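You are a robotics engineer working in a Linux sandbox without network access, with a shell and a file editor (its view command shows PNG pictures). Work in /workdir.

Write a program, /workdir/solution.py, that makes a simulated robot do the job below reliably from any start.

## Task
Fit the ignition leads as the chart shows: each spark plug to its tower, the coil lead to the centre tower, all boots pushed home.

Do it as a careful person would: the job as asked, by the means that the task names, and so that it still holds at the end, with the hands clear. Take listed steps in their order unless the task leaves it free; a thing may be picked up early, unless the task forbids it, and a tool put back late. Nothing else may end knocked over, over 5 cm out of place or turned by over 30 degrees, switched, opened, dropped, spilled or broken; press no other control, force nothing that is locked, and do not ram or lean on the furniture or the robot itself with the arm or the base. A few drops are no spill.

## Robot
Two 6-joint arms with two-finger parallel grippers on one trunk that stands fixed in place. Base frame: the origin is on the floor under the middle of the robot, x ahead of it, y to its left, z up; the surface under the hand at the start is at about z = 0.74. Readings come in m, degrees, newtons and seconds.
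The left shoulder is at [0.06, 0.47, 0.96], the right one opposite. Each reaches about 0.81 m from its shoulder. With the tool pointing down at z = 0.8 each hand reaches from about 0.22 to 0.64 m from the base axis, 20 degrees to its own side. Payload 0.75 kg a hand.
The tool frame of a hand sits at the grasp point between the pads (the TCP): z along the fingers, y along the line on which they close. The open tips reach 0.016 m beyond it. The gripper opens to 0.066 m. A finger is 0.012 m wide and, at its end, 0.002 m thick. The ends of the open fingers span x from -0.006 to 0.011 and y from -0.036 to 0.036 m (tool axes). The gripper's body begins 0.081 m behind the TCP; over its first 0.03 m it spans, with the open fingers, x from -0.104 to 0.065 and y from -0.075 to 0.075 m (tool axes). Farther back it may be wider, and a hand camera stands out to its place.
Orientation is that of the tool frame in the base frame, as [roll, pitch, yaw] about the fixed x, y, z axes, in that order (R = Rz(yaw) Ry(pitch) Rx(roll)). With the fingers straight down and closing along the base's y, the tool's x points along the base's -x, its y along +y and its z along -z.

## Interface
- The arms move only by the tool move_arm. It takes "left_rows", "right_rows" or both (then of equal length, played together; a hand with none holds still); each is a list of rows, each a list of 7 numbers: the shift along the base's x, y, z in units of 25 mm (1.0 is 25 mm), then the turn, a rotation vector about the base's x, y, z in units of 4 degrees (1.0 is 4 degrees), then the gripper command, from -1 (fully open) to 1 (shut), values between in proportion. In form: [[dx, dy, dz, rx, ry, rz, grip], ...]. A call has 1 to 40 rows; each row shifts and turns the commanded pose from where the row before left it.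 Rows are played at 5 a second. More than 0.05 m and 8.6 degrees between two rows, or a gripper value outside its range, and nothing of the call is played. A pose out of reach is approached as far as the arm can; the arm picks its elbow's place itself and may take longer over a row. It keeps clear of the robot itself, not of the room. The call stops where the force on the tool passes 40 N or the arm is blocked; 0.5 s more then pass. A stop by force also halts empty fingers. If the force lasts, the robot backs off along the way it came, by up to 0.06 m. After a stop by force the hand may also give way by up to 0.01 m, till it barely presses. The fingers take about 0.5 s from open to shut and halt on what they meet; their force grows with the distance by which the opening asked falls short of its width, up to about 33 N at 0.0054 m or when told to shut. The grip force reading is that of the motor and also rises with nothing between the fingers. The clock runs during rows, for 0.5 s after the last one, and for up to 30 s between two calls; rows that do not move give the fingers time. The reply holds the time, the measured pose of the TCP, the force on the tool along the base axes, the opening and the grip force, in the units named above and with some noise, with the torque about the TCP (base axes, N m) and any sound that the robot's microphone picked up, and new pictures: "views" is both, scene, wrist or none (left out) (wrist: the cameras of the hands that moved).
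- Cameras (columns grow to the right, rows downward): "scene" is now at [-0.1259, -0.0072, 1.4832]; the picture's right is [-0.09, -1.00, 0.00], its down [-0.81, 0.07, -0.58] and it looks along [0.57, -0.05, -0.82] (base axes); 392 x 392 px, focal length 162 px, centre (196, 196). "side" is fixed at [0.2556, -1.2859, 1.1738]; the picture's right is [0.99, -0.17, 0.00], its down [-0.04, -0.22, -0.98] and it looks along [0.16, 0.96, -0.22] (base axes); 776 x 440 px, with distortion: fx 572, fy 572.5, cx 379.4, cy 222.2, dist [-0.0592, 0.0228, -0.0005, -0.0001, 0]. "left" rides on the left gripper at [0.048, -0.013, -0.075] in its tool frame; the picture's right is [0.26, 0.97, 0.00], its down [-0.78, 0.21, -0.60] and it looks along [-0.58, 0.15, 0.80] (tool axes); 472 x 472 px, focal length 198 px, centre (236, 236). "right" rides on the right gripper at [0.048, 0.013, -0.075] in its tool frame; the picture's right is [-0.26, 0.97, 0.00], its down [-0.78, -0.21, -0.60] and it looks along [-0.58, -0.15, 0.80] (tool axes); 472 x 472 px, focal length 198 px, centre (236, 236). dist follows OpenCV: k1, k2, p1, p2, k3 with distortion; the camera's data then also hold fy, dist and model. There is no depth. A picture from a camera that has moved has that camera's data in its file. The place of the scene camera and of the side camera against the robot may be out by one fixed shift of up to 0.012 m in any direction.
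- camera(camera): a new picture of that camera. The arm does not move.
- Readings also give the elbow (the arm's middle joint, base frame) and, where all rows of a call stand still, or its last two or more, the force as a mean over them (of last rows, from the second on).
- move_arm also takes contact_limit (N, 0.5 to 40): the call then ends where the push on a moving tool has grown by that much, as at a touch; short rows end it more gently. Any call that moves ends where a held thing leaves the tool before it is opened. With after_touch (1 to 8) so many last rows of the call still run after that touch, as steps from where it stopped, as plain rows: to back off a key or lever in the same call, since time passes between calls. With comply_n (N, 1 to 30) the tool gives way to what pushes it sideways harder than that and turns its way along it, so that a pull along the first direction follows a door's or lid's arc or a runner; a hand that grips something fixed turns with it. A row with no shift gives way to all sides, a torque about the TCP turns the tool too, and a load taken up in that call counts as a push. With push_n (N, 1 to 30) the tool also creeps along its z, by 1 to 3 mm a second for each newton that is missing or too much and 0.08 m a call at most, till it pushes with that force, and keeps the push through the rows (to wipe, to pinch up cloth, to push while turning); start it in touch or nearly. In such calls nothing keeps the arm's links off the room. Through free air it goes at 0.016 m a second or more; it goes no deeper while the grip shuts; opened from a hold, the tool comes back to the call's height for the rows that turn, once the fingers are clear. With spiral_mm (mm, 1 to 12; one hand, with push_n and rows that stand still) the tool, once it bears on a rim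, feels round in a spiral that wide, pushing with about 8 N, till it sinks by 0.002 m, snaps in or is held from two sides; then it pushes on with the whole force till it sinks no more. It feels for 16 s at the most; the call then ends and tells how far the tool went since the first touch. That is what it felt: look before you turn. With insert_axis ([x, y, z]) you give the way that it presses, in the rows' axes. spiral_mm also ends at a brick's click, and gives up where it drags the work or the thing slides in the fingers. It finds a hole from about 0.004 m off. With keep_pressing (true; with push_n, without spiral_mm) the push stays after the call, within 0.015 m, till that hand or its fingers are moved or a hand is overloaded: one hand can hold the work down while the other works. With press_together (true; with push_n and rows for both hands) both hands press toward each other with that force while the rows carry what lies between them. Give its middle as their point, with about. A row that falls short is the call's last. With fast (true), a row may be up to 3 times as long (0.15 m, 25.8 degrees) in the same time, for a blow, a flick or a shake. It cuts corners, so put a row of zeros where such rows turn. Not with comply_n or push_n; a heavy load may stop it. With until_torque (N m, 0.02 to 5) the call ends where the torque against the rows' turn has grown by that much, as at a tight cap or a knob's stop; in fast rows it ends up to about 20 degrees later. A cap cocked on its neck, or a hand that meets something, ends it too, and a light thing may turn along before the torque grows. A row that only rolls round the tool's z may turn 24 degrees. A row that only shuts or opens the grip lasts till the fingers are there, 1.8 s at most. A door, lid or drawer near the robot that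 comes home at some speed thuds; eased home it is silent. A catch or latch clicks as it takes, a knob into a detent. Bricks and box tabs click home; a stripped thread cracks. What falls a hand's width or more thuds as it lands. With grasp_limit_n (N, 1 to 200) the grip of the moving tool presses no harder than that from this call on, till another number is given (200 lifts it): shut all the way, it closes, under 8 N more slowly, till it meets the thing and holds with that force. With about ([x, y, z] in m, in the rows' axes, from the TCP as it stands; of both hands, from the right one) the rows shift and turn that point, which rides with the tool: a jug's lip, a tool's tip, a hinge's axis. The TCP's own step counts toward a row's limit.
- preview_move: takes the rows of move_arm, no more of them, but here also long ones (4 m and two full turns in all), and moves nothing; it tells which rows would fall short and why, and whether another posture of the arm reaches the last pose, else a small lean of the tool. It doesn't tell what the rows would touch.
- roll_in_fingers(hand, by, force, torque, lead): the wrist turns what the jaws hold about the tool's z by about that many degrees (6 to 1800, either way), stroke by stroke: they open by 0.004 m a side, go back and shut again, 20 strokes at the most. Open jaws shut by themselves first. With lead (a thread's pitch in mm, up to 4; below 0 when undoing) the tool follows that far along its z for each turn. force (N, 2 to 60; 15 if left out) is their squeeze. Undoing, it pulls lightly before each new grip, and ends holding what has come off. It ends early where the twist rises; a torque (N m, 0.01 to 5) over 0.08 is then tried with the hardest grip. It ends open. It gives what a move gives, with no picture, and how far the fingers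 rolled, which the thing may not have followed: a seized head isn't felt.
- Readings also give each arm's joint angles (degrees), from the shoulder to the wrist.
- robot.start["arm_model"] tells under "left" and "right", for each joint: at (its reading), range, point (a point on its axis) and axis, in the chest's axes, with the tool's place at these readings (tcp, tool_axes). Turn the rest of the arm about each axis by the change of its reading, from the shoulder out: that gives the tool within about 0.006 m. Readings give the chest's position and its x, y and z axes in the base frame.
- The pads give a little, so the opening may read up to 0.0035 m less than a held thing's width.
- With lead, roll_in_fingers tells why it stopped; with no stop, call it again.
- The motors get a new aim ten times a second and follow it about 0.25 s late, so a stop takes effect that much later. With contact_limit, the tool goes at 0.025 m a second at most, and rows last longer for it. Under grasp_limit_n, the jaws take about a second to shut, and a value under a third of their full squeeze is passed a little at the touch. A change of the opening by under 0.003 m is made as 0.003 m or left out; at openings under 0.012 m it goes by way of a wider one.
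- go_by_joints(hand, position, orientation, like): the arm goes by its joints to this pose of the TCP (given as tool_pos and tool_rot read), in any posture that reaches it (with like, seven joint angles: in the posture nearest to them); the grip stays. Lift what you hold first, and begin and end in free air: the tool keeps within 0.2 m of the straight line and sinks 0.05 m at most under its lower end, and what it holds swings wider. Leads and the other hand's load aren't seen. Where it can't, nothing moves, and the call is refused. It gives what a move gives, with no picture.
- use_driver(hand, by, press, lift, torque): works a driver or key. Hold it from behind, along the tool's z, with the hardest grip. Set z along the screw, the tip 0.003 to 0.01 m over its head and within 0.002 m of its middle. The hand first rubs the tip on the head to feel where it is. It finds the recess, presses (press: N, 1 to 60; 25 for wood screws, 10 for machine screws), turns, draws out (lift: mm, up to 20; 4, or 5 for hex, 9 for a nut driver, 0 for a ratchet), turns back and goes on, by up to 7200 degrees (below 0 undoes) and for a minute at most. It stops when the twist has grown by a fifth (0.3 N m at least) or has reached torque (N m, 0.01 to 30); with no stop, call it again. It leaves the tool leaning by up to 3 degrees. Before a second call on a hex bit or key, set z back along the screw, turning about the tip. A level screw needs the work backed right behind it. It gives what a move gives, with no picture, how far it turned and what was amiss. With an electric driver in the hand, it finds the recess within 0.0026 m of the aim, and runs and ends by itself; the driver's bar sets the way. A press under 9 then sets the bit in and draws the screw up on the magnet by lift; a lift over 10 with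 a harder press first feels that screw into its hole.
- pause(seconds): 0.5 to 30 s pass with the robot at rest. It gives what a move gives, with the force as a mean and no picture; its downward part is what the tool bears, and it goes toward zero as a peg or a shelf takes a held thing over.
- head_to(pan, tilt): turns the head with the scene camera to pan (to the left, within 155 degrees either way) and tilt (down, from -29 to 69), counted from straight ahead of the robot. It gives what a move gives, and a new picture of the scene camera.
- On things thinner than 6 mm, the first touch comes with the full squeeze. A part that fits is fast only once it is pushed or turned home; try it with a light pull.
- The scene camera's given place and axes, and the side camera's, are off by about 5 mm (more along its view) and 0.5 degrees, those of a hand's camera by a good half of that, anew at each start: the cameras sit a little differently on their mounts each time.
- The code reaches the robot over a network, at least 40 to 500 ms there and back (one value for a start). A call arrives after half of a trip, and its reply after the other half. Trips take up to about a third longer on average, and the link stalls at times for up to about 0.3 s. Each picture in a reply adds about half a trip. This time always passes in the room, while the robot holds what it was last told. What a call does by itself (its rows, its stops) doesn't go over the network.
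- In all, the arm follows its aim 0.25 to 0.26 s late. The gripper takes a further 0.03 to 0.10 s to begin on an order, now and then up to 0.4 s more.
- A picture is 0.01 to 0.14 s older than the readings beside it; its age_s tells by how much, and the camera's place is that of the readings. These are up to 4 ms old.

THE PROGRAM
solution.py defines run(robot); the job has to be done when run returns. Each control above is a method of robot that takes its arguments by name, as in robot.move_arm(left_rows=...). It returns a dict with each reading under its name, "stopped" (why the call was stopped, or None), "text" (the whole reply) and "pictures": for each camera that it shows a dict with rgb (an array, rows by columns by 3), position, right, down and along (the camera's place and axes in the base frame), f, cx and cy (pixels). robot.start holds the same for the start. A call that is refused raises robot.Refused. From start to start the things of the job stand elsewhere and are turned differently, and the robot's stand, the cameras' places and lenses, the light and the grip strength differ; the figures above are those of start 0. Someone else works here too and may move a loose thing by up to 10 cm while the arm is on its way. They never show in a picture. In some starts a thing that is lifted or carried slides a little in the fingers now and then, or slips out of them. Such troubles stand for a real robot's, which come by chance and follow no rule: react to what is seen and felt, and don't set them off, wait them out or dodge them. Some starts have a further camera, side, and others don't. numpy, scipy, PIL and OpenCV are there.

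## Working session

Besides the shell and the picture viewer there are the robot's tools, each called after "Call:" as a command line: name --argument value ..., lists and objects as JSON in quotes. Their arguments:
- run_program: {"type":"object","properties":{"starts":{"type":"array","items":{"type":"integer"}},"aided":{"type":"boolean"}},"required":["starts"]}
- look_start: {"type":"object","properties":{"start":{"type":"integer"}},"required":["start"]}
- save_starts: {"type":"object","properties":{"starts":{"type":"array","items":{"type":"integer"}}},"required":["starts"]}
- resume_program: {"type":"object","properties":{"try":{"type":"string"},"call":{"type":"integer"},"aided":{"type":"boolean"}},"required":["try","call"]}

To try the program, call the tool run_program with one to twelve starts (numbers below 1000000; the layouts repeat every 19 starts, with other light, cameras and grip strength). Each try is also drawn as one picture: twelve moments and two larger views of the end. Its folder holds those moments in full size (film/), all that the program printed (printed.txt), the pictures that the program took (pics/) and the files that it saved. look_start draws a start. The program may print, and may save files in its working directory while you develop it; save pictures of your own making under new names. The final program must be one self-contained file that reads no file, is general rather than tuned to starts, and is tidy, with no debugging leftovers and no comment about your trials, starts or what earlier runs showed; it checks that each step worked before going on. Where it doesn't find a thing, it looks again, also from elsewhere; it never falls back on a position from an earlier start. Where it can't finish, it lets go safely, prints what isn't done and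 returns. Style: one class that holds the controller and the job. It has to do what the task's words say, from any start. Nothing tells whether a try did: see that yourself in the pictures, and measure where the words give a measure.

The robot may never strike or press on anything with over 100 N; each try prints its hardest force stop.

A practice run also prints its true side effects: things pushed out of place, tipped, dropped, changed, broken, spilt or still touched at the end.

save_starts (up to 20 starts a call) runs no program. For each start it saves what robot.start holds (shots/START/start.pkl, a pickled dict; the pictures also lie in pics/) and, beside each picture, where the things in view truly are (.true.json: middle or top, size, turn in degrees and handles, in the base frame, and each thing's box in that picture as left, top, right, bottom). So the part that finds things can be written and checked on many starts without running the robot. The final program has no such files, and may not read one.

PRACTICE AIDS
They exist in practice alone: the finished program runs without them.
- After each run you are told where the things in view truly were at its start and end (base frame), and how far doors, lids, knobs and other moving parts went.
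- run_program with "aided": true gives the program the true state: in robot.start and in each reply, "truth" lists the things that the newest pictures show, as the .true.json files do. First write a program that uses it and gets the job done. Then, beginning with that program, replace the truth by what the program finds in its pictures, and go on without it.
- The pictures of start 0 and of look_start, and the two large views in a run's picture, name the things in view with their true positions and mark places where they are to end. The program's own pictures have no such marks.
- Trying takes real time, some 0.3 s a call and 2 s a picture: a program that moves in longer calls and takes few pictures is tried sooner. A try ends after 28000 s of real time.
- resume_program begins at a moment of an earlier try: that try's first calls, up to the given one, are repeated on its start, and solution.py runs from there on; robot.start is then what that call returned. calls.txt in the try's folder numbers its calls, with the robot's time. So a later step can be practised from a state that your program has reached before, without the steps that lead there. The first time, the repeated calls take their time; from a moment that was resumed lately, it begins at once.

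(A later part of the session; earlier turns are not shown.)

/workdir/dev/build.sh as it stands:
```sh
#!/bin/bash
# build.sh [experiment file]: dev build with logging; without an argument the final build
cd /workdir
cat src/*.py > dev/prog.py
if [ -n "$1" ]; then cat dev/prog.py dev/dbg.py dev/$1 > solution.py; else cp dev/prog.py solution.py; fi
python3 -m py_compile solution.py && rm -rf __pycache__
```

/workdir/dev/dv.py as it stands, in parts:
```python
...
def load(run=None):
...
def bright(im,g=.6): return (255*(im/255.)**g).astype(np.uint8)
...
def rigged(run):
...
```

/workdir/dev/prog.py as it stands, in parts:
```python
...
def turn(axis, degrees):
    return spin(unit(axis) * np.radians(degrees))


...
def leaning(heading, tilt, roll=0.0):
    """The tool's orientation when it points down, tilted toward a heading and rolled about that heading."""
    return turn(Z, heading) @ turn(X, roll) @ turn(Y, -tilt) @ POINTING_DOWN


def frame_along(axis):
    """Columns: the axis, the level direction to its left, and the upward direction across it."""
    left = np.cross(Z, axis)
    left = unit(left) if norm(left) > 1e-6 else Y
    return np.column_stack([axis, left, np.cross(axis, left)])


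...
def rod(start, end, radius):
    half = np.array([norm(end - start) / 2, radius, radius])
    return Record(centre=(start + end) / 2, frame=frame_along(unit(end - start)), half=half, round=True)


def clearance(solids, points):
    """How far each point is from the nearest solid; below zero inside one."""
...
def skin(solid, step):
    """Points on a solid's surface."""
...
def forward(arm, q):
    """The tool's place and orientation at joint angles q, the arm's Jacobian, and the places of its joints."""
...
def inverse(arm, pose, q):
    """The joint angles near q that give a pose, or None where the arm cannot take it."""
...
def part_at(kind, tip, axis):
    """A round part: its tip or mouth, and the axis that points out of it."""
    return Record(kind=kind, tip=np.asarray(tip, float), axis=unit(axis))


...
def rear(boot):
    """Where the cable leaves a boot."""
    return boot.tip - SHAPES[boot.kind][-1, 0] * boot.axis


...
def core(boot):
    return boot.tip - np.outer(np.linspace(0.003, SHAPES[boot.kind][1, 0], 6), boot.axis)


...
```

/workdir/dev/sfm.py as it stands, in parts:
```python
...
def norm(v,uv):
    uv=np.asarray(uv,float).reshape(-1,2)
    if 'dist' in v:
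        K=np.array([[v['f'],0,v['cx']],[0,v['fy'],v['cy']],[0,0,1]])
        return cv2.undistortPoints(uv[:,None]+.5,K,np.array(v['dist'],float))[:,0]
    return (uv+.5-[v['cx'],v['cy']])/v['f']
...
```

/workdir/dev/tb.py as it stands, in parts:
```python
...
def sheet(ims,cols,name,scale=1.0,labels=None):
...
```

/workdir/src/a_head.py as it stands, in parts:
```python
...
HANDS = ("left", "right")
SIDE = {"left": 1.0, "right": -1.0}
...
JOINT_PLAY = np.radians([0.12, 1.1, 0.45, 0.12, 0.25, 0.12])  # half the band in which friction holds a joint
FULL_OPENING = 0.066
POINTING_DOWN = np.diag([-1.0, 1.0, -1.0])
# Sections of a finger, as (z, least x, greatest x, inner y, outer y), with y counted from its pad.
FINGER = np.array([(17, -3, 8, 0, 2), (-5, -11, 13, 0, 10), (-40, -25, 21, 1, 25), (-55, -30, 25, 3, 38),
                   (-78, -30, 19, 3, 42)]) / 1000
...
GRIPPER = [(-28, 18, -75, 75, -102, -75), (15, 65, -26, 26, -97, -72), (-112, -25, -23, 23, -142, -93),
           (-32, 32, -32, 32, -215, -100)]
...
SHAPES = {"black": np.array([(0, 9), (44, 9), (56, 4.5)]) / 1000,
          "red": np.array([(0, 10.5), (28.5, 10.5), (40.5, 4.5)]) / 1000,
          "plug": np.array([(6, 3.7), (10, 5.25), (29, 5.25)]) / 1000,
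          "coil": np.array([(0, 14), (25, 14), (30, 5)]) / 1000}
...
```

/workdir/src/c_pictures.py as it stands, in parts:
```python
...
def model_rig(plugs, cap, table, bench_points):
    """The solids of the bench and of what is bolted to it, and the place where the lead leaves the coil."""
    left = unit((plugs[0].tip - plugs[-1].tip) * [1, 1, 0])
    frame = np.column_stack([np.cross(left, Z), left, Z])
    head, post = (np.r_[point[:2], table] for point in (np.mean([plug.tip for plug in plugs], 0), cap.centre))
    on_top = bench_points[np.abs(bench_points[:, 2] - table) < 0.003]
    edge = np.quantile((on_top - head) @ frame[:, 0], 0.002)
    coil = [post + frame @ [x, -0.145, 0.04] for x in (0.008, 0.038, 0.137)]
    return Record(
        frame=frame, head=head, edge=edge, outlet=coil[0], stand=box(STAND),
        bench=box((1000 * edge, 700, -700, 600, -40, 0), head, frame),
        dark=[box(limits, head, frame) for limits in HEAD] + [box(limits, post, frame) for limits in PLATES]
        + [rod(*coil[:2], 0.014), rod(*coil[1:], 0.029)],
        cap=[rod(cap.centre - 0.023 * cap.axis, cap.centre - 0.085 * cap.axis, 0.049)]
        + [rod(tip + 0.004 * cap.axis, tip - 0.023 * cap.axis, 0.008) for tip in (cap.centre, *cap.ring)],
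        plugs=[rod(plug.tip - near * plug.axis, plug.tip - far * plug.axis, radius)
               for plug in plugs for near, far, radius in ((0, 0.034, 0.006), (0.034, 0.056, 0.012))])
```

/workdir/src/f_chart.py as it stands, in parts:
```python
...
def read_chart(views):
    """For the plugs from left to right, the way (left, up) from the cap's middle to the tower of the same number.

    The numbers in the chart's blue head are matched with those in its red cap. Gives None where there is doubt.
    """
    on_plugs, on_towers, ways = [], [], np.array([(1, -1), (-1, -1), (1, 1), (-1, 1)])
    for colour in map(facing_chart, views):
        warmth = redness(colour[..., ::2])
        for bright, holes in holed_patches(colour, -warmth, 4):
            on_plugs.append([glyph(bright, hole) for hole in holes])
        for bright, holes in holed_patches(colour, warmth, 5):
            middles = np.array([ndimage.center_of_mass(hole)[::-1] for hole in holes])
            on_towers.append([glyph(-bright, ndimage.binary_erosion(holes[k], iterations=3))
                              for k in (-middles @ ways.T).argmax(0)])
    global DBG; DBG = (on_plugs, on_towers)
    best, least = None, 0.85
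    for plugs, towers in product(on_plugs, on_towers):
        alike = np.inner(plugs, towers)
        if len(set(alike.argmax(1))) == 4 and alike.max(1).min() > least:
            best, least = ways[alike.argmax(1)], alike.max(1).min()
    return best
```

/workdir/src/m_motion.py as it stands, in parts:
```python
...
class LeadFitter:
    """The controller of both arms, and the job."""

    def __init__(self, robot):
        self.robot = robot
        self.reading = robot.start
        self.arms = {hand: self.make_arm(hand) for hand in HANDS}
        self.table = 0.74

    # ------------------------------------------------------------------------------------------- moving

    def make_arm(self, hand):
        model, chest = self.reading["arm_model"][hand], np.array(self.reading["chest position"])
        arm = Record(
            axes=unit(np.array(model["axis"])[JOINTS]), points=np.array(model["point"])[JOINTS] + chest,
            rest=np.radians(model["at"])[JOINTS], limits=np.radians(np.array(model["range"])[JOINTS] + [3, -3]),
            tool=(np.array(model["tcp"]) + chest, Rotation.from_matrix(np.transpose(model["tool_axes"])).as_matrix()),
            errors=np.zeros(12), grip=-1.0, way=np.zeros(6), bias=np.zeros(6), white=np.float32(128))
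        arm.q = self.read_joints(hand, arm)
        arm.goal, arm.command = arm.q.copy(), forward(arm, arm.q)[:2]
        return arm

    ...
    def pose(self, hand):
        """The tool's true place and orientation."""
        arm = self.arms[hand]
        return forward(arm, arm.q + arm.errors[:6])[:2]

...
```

```bash
cd /workdir && sed -i '/global DBG/d; s/best, least = None, 0.85/best, least = None, 0.88/' src/f_chart.py
cat > src/g_plan.py <<'E'


# ---------------------------------------------------------------------------------------------- planning

def radius(boot):
    return SHAPES[boot.kind][0, 1]


def heading_of(direction):
    return np.degrees(np.arctan2(direction[1], direction[0]))


def backed(pose, distance):
    return pose[0] - distance * pose[1][:, 2], pose[1]


def raised(pose, height):
    """The pose, brought up to a height unless it is above it."""
    return np.r_[pose[0][:2], max(pose[0][2], height)], pose[1]


def in_tool(part, pose):
    """A part in the frame of a tool whose pads have shut on it, and so have set it straight between them."""
    tip, axis = (part.tip - pose[0]) @ pose[1], part.axis @ pose[1]
    return part_at(part.kind, tip * [1, 0, 1], axis * [1, 0, 1])


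def in_room(held, pose):
    return part_at(held.kind, pose[0] + pose[1] @ held.tip, pose[1] @ held.axis)


def tool_for(held, tip, axis, roll=0.0):
    """The pose of the tool that gives a held part a place and an axis, rolled about this axis from upright."""
    across = Y * -np.sign(held.axis[0])
    R = turn(axis, roll) @ frame_along(axis) @ np.array([held.axis, across, np.cross(held.axis, across)])
    return tip - R @ held.tip, R


def obstacle(points, thickness, weight):
    """Rows of x, y, z, the radius of what is there, and how much it matters to touch it."""
    return np.column_stack([points, np.full(len(points), thickness), np.full(len(points), weight)])


def gripper_gap(points, opening):
    """How far points in the tool's frame are from the gripper, which includes the room between its fingers."""
    x, y, z = points.T
    least_x, most_x, _, most_y = (np.interp(-z, -FINGER[:, 0], side) for side in FINGER.T[1:])
    beyond = np.column_stack([np.maximum(least_x - x, x - most_x), np.abs(y) - opening / 2 - most_y,
                              np.maximum(z - FINGER[0, 0], FINGER[-1, 0] - z)])
    fingers = norm(np.maximum(beyond, 0), axis=1) + np.minimum(beyond.max(1), 0)
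    return np.minimum(fingers, clearance(map(box, GRIPPER), points))


def crowding(poses, opening, obstacles):
    """The cost of the gripper's worst brush with an obstacle in any of the poses."""
    worst = 0.0
    for place, R in poses:
        local = (obstacles[:, :3] - place) @ R
        near = (np.abs(local - [-0.025, 0, -0.1]) < [0.11, 0.095, 0.135]).all(1)
        gaps = gripper_gap(local[near], opening) - obstacles[near, 3]
        worst = max(worst, (obstacles[near, 4] * np.clip(1 - gaps / 0.006, 0, 3) ** 2).max(initial=0))
    return worst


def posture(arm, pose):
    """The joint angles with the elbow up that give a pose, or None where the arm cannot take it at ease."""
    toward = heading_of(pose[0] - arm.points[0])
    twist = (toward - heading_of(np.cross(pose[1][:, 1], Z)) + 180) % 360 - 180
    q = inverse(arm, pose, np.radians([-arm.side * toward, 40, 60, 0, 80, -arm.side * twist]))
    return q if q is not None and norm(forward(arm, q)[3][4] - arm.points[1]) < WRIST_REACH else None


def cheapest(arm, options, obstacles):
    """Of options with a cost, poses and an opening, the one that costs least with its crowding; None if all are bad."""
    best, least, obstacles = None, MOST_COST, np.vstack(obstacles)
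    for option in sorted(options, key=lambda option: option.cost):
        first = option.cost + crowding(option.poses[:1], option.opening, obstacles) if option.cost < least else least
        if first < least:
            cost = max(first, option.cost + crowding(option.poses[1:], option.opening, obstacles))
            if cost < least and all(posture(arm, pose) is not None for pose in option.poses[::len(option.poses) - 1]):
                best, least = option, cost
    if best:
        best.cost = least
    return best


def way_out(pose, height):
    """Poses from a grasp back along the fingers, and then up to a height."""
    clear = backed(pose, HOVER)
    return [pose, backed(pose, HOVER / 2), clear] + [raised(clear, z) for z in np.linspace(clear[0][2], height, 7)[1:]]


def grasp_pose(rig, point, R, opening, press):
    """The tool's pose when it takes a point as deep as the bench allows, and how far the tips reach past it."""
    tips = np.array([(x, y * (opening / 2 + 0.002), 0) for x, y in product(FINGER[0, 1:3] - 0.003, (-1, 1))])
    room = clearance([rig.bench], point + tips @ R.T).min() + press
    bite = min(0.009, room / max(-R[2, 2], 0.3))
    return (point - R @ [0.003, 0, FINGER[0, 0] - bite], R), bite
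E
python3 - <<'E'
p='/workdir/src/a_head.py'; t=open(p).read()
t=t.replace("FULL_OPENING = 0.066\n","FULL_OPENING, WRIST_REACH = 0.066, 0.585\n")
t=t.replace("\n\n\n# ------------------------------------------------------------------------------------","\n# ----",0)
t+='''
# The job.
HAND_FOR = {"black": "left", "red": "right"}
GRASP_DEPTH = {"black": 0.03, "red": 0.02}  # behind the mouth
HOME_DEPTH = {"black": 0.033, "red": 0.0165}  # of the mouth past the tip of its plug or tower
HOVER, TRAVEL_HEIGHT = 0.06, 0.29
MOST_COST = 8.0  # of a grasp or a push that is still worth trying
'''
open(p,'w').write(t)
p='/workdir/src/m_motion.py'; t=open(p).read()
t=t.replace("errors=np.zeros(12), grip","side=SIDE[hand], errors=np.zeros(12), grip")
open(p,'w').write(t)
E
dev/build.sh x3.py; cd dev; sed -i "s/^    for a in s.arms.values(): a.white=.*/    for h,a in s.arms.items(): a.white=getattr(a,'white',np.float32(128)); a.side=SIDE[h]/" dv.py
cat > t.py <<'E'
from dv import *
s,V=rigged('007_start3'); R=s.rig
for h in HANDS:
    a=s.arms[h]; print(np.degrees(a.limits).round().tolist())
    for hd in (0,90,-90,170):
        p=(np.array([.34,.3*a.side,.76]),leaning(hd,15)); q=posture(a,p); print(h,hd,None if q is None else np.degrees(q).round())
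pts=np.vstack([skin(o,.007) for o in R.dark+R.plugs]+[skin(o,.004) for o in R.cap]); print(len(pts))
def hold(kind, alpha, depth):
    al = np.radians(alpha); a = np.array([-np.sin(al), 0, np.cos(al)])
    return part_at(kind, np.array([.003, 0, .0105]) + a * depth, a)
F=frame_along(s.cap.axis)
tw=[part_at('tower',max(s.cap.ring,key=lambda t:(t-s.cap.centre)@F[:,1:]@(np.array(w)*[-1,1])),s.cap.axis) for w in ((1,-1),(-1,-1),(1,1),(-1,1))]
tw.insert(3,part_at('tower',s.cap.centre,s.cap.axis))
for kind,S in (('black',s.plugs),('red',tw)):
    ob=[]
    for k,so in enumerate(S):
        own=clearance([rod(so.tip+.01*so.axis,so.tip-(HOME_DEPTH[kind]+.002)*so.axis,.0095)],pts)<0
        O=np.vstack([obstacle(pts[~own],0,10)]+ob); print(kind,k,so.tip)
        for al in (45,55,65,75,85):
            H=hold(kind,al,GRASP_DEPTH[kind]); o=[]
            for roll in (-45,-30,-15,0,15,30,45,60):
                p=tool_for(H,so.tip-HOME_DEPTH[kind]*so.axis,-so.axis,roll)
                c=crowding([p],2*SHAPES[kind][0,1]+.004,O); o.append(f"{c:5.1f}{' ' if posture(s.arms[HAND_FOR[kind]],p) is not None else '*'}")
            print('  ',al,''.join(o))
        b=part_at(kind,so.tip-HOME_DEPTH[kind]*so.axis,-so.axis)
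        ob+=[obstacle(core(b),radius(b),4),obstacle(rear(b)+np.outer(np.arange(-1,4)*.01,so.axis),.0035,1)]
E
python3 t.py
```

```text
[[-172.0, 172.0], [-101.0, 67.0], [5.0, 175.0], [-172.0, 172.0], [-102.0, 123.0], [-172.0, 172.0]]
left 0 [ 37.  19. 135. -34.  16.  68.]
left 90 [ 38.  27. 119. -17.  45. 141.]
left -90 [ 23.  21. 131.  33.  26. -97.]
left 170 [  28.   29.  114.    6.   51. -166.]
[[-172.0, 172.0], [-101.0, 67.0], [5.0, 175.0], [-172.0, 172.0], [-102.0, 123.0], [-172.0, 172.0]]
right 0 [ 37.  19. 135. -34.  16.  68.]
right 90 [ 23.  21. 131.  33.  26. -97.]
right -90 [ 38.  27. 119. -17.  45. 141.]
right 170 [  26.   28.  116.   12.   48. -153.]
14006
black 0 [0.4536 0.2068 0.818 ]
   45   0.0   0.0   0.0   0.0   0.0   0.0   0.0   0.0 
   55   0.0   0.0   0.0   0.0   0.0   0.0   0.0  43.6 
   65   0.0   0.0   0.0   0.0   0.0   0.0  11.9  90.0 
   75   0.0   0.0   0.0   0.0   0.0   1.7  75.4  90.0*
   85  13.3  13.6  13.9  13.7  13.9  72.6* 90.0* 90.0*
black 1 [0.4529 0.1168 0.8176]
   45   2.2   0.0   0.0   0.0   0.0   0.0   0.0   0.0 
   55   2.0   0.0   0.0   0.0   0.0   0.0   0.0  44.0*
   65  11.9   0.0   0.0   0.0   0.0   0.0* 13.0* 90.0*
   75  82.6   2.8   0.0   0.0   0.0*  2.2* 78.2* 90.0*
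   85  90.0  79.8  15.0  14.3* 15.0* 74.6* 90.0* 90.0*
black 2 [0.4522 0.0268 0.8172]
   45   2.2   0.0   0.0   0.0   0.0   0.0*  0.0*  0.0*
   55   2.0   0.0   0.0   0.0   0.0*  0.0*  0.0* 18.3*
   65  13.0   0.0   0.0   0.0*  0.0*  0.0* 14.1* 90.0*
   75  84.9   3.4   0.0   0.0*  0.0*  2.7* 80.9* 90.0*
   85  90.0  81.3  15.7* 14.9* 15.6* 76.6* 90.0* 90.0*
black 3 [ 0.4514 -0.0632  0.8168]
   45   2.2   0.0   0.0*  0.0*  0.0*  0.0*  0.0*  0.0*
   55   2.0   0.0   0.0*  0.0*  0.0*  0.0*  0.0* 31.2*
   65  14.4   0.0   0.0*  0.0*  0.0*  0.0*  0.0* 90.0*
   75  87.2   4.0*  0.0*  0.0*  0.0*  0.0*  0.0* 90.0*
   85  90.0* 82.8* 16.3* 15.4* 16.2* 16.2* 16.7* 90.0*
red 0 [ 0.4846 -0.2013  0.8449]
   45   1.1   1.1  12.6  15.3   8.2   4.8   4.0   5.2 
   55  12.6* 11.0  19.3  27.3  23.5  19.9  18.8  20.3 
   65  36.1* 42.6* 40.7* 47.9  47.5  46.3  45.9  46.4 
   75  89.1* 90.0* 90.0* 90.0* 90.0  90.0  90.0  90.0 
   85  90.0* 90.0* 90.0* 90.0* 90.0* 90.0  90.0  90.0 
red 1 [ 0.4837 -0.2477  0.8456]
   45  14.0   5.2   9.2  14.3  12.1   0.5   0.8   0.0 
   55  18.8  20.3  24.3  28.1  14.8  11.8  11.8   0.0 
   65  45.9* 46.4  47.8  46.7  40.9  42.5  25.3   0.0 
   75  90.0* 90.0* 90.0* 90.0  90.0  90.0  30.0   0.0 
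   85  90.0* 90.0* 90.0* 90.0* 90.0  90.0  32.5  24.2 
red 2 [ 0.5177 -0.2015  0.8775]
   45   0.0   0.0   0.0   0.0   0.0   0.0   1.1   1.1 
   55   0.0*  0.0*  0.0*  0.0   0.0   0.0  12.6  11.0 
   65   0.0*  0.0*  0.0*  0.0*  0.0   0.0  36.1  42.6 
   75   0.0*  0.0*  0.0*  0.0*  0.0*  0.2  41.9  90.0 
   85   5.7*  0.0*  0.0*  0.0*  0.0*  0.3* 44.9  90.0 
red 3 [ 0.5007 -0.2246  0.8615]
   45  36.0  36.0  36.0  36.0  13.5   4.8   4.0   5.2 
   55  36.0  36.0  36.0  36.0  23.5  19.9  18.8  20.3 
   65  45.9* 46.4* 47.8* 47.9  47.5  46.3  45.9  46.4 
   75  90.0* 90.0* 90.0* 86.3* 90.0  90.0  90.0  90.0 
   85  90.0* 90.0* 90.0* 89.5* 90.0* 90.0  90.0  90.0 
red 4 [ 0.5167 -0.2479  0.8781]
   45  14.0   1.3   0.0   0.0   0.0   0.0   0.0   0.0 
   55  16.7   0.3   0.0   0.0   0.0   0.0   0.0   0.0 
   65  25.3*  0.4*  0.0*  0.0*  0.0   0.0   0.0   0.0 
   75  30.0*  0.4*  0.0*  0.0*  0.0*  0.0   0.0   0.0 
   85  32.5*  0.3*  0.0*  0.0*  0.0*  0.0   0.0   0.0 
```

```bash
cd /workdir && python3 - <<'E'
p='src/g_plan.py'; t=open(p).read()
a=t.index('def gripper_gap'); b=t.index('def crowding')
t=t[:a]+'''def gripper_gap(points, opening):
    """How far points in the tool's frame are from the gripper."""
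    x, y, z = points[:, 0], np.abs(points[:, 1]) - opening / 2, points[:, 2]
    least_x, most_x, least_y, most_y = (np.interp(-z, -FINGER[:, 0], side) for side in FINGER.T[1:])
    beyond = np.maximum([least_x - x, least_y - y, FINGER[-1, 0] - z], [x - most_x, y - most_y, z - FINGER[0, 0]])
    fingers = norm(np.maximum(beyond, 0), axis=0) + np.minimum(beyond.max(0), 0)
    return np.minimum(fingers, clearance(map(box, GRIPPER), points))


'''+t[b:]
open(p,'w').write(t)
p='src/c_pictures.py'; t=open(p).read()
t=t.replace('''        + [rod(tip + 0.004 * cap.axis, tip - 0.023 * cap.axis, 0.008) for tip in (cap.centre, *cap.ring)],''','''        + [rod(tip - near * cap.axis, tip - far * cap.axis, radius)
           for tip in (cap.centre, *cap.ring) for near, far, radius in ((-0.003, 0.003, 0.004), (0.003, 0.023, 0.0065))],''')
open(p,'w').write(t)
E
sed -i 's/"red": 0.02}  # behind/"red": 0.025}  # behind/' src/a_head.py
dev/build.sh x3.py; cd dev; sed -i "s/for kind,S in (('black',s.plugs),('red',tw)):/for kind,S in (('red',tw),):/; s/2\*SHAPES\[kind\]\[0,1\]+.004/.021/; s/(-45,-30,-15,0,15,30,45,60)/(-45,-30,-15,0,15,30,45,60,75)/; s/(45,55,65,75,85)/(50,55,60,65,70)/" t.py; python3 t.py | tail -30
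cat > t2.py <<'E'
from dv import *
s,V=load('008_start3')
ims=[];lab=[]
for v in V[24:]:
    if v.hand=='right': ims.append(bright(v.rgb,.75)); lab.append(v.n)
print(lab); sheet(ims[5:13],4,'ins',.7,labels=lab[5:13])
E
python3 t2.py
```

```text
red 0 [ 0.4846 -0.2013  0.8449]
   50   0.0   0.0   0.0   0.4   0.0   0.0   0.0   0.0   0.0 
   55   0.0   0.0   0.0   2.5   1.0   0.3   0.0   0.4   1.2 
   60   0.7*  1.5*  0.7   6.3   4.7   3.3   0.7   3.7   4.9 
   65  15.8*  9.0*  8.1* 12.2  11.3  10.1   3.9  10.7  11.5 
   70  45.4* 24.5* 24.4* 21.4  26.4  25.8   5.4  26.0  26.4 
red 1 [ 0.4837 -0.2477  0.8456]
   50   7.9   0.1   0.0   0.5   0.0   0.0   0.0   0.0   0.0 
   55   9.1   0.4   1.2   2.5   0.0   0.0   0.0   0.0   0.0 
   60  10.2   3.7   4.9   6.2   0.8   1.6   0.0   0.0   0.0 
   65  11.2  10.7  11.5  11.8   8.2   9.1   1.0   0.0   0.0 
   70  11.9* 26.0* 26.4  20.3  24.8  24.3   1.8   0.0   0.0 
red 2 [ 0.5177 -0.2015  0.8775]
   50   0.0*  0.0*  0.0   0.0   0.0   0.0   0.0   0.0   0.0 
   55   0.0*  0.0*  0.0*  0.0   0.0   0.0   0.0   0.0   0.0 
   60   0.0*  0.0*  0.0*  0.0*  0.0   0.0   0.7   1.5   0.7 
   65   0.0*  0.0*  0.0*  0.0*  0.0   0.0   3.9   9.0   8.1 
   70   0.0*  0.0*  0.0*  0.0*  0.0*  0.0   5.4  24.5  24.4 
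red 3 [ 0.5007 -0.2246  0.8615]
   50   4.4  24.4  36.0  25.4   6.9   0.7   0.0   1.2   8.7 
   55   4.4  24.3  36.0  26.8   7.3   0.7   0.0   1.2   9.2 
   60   4.4* 24.4* 36.0  28.0   7.6   3.3   0.0   3.7   9.7 
   65   4.4* 24.2* 36.0* 29.0  11.3  10.1   0.0  10.7  11.5 
   70   4.4* 24.3* 36.0* 29.8* 22.4  13.1   0.3  18.5  22.3 
red 4 [ 0.5167 -0.2479  0.8781]
   50   7.9   0.1   0.0   0.0   0.0   0.0   0.0   0.0   0.0 
   55   9.1   0.0   0.0   0.0   0.0   0.0   0.0   0.0   0.0 
   60  10.2*  0.0*  0.0*  0.0   0.0   0.0   0.0   0.0   0.0 
   65  11.2*  0.0*  0.0*  0.0   0.0   0.0   0.0   0.0   0.0 
   70  11.9*  0.0*  0.0*  0.0*  0.0   0.0   0.0   0.0   0.0 
[25, 27, 29, 31, 33, 45, 46, 47, 48, 49, 50, 51, 52, 53]
```

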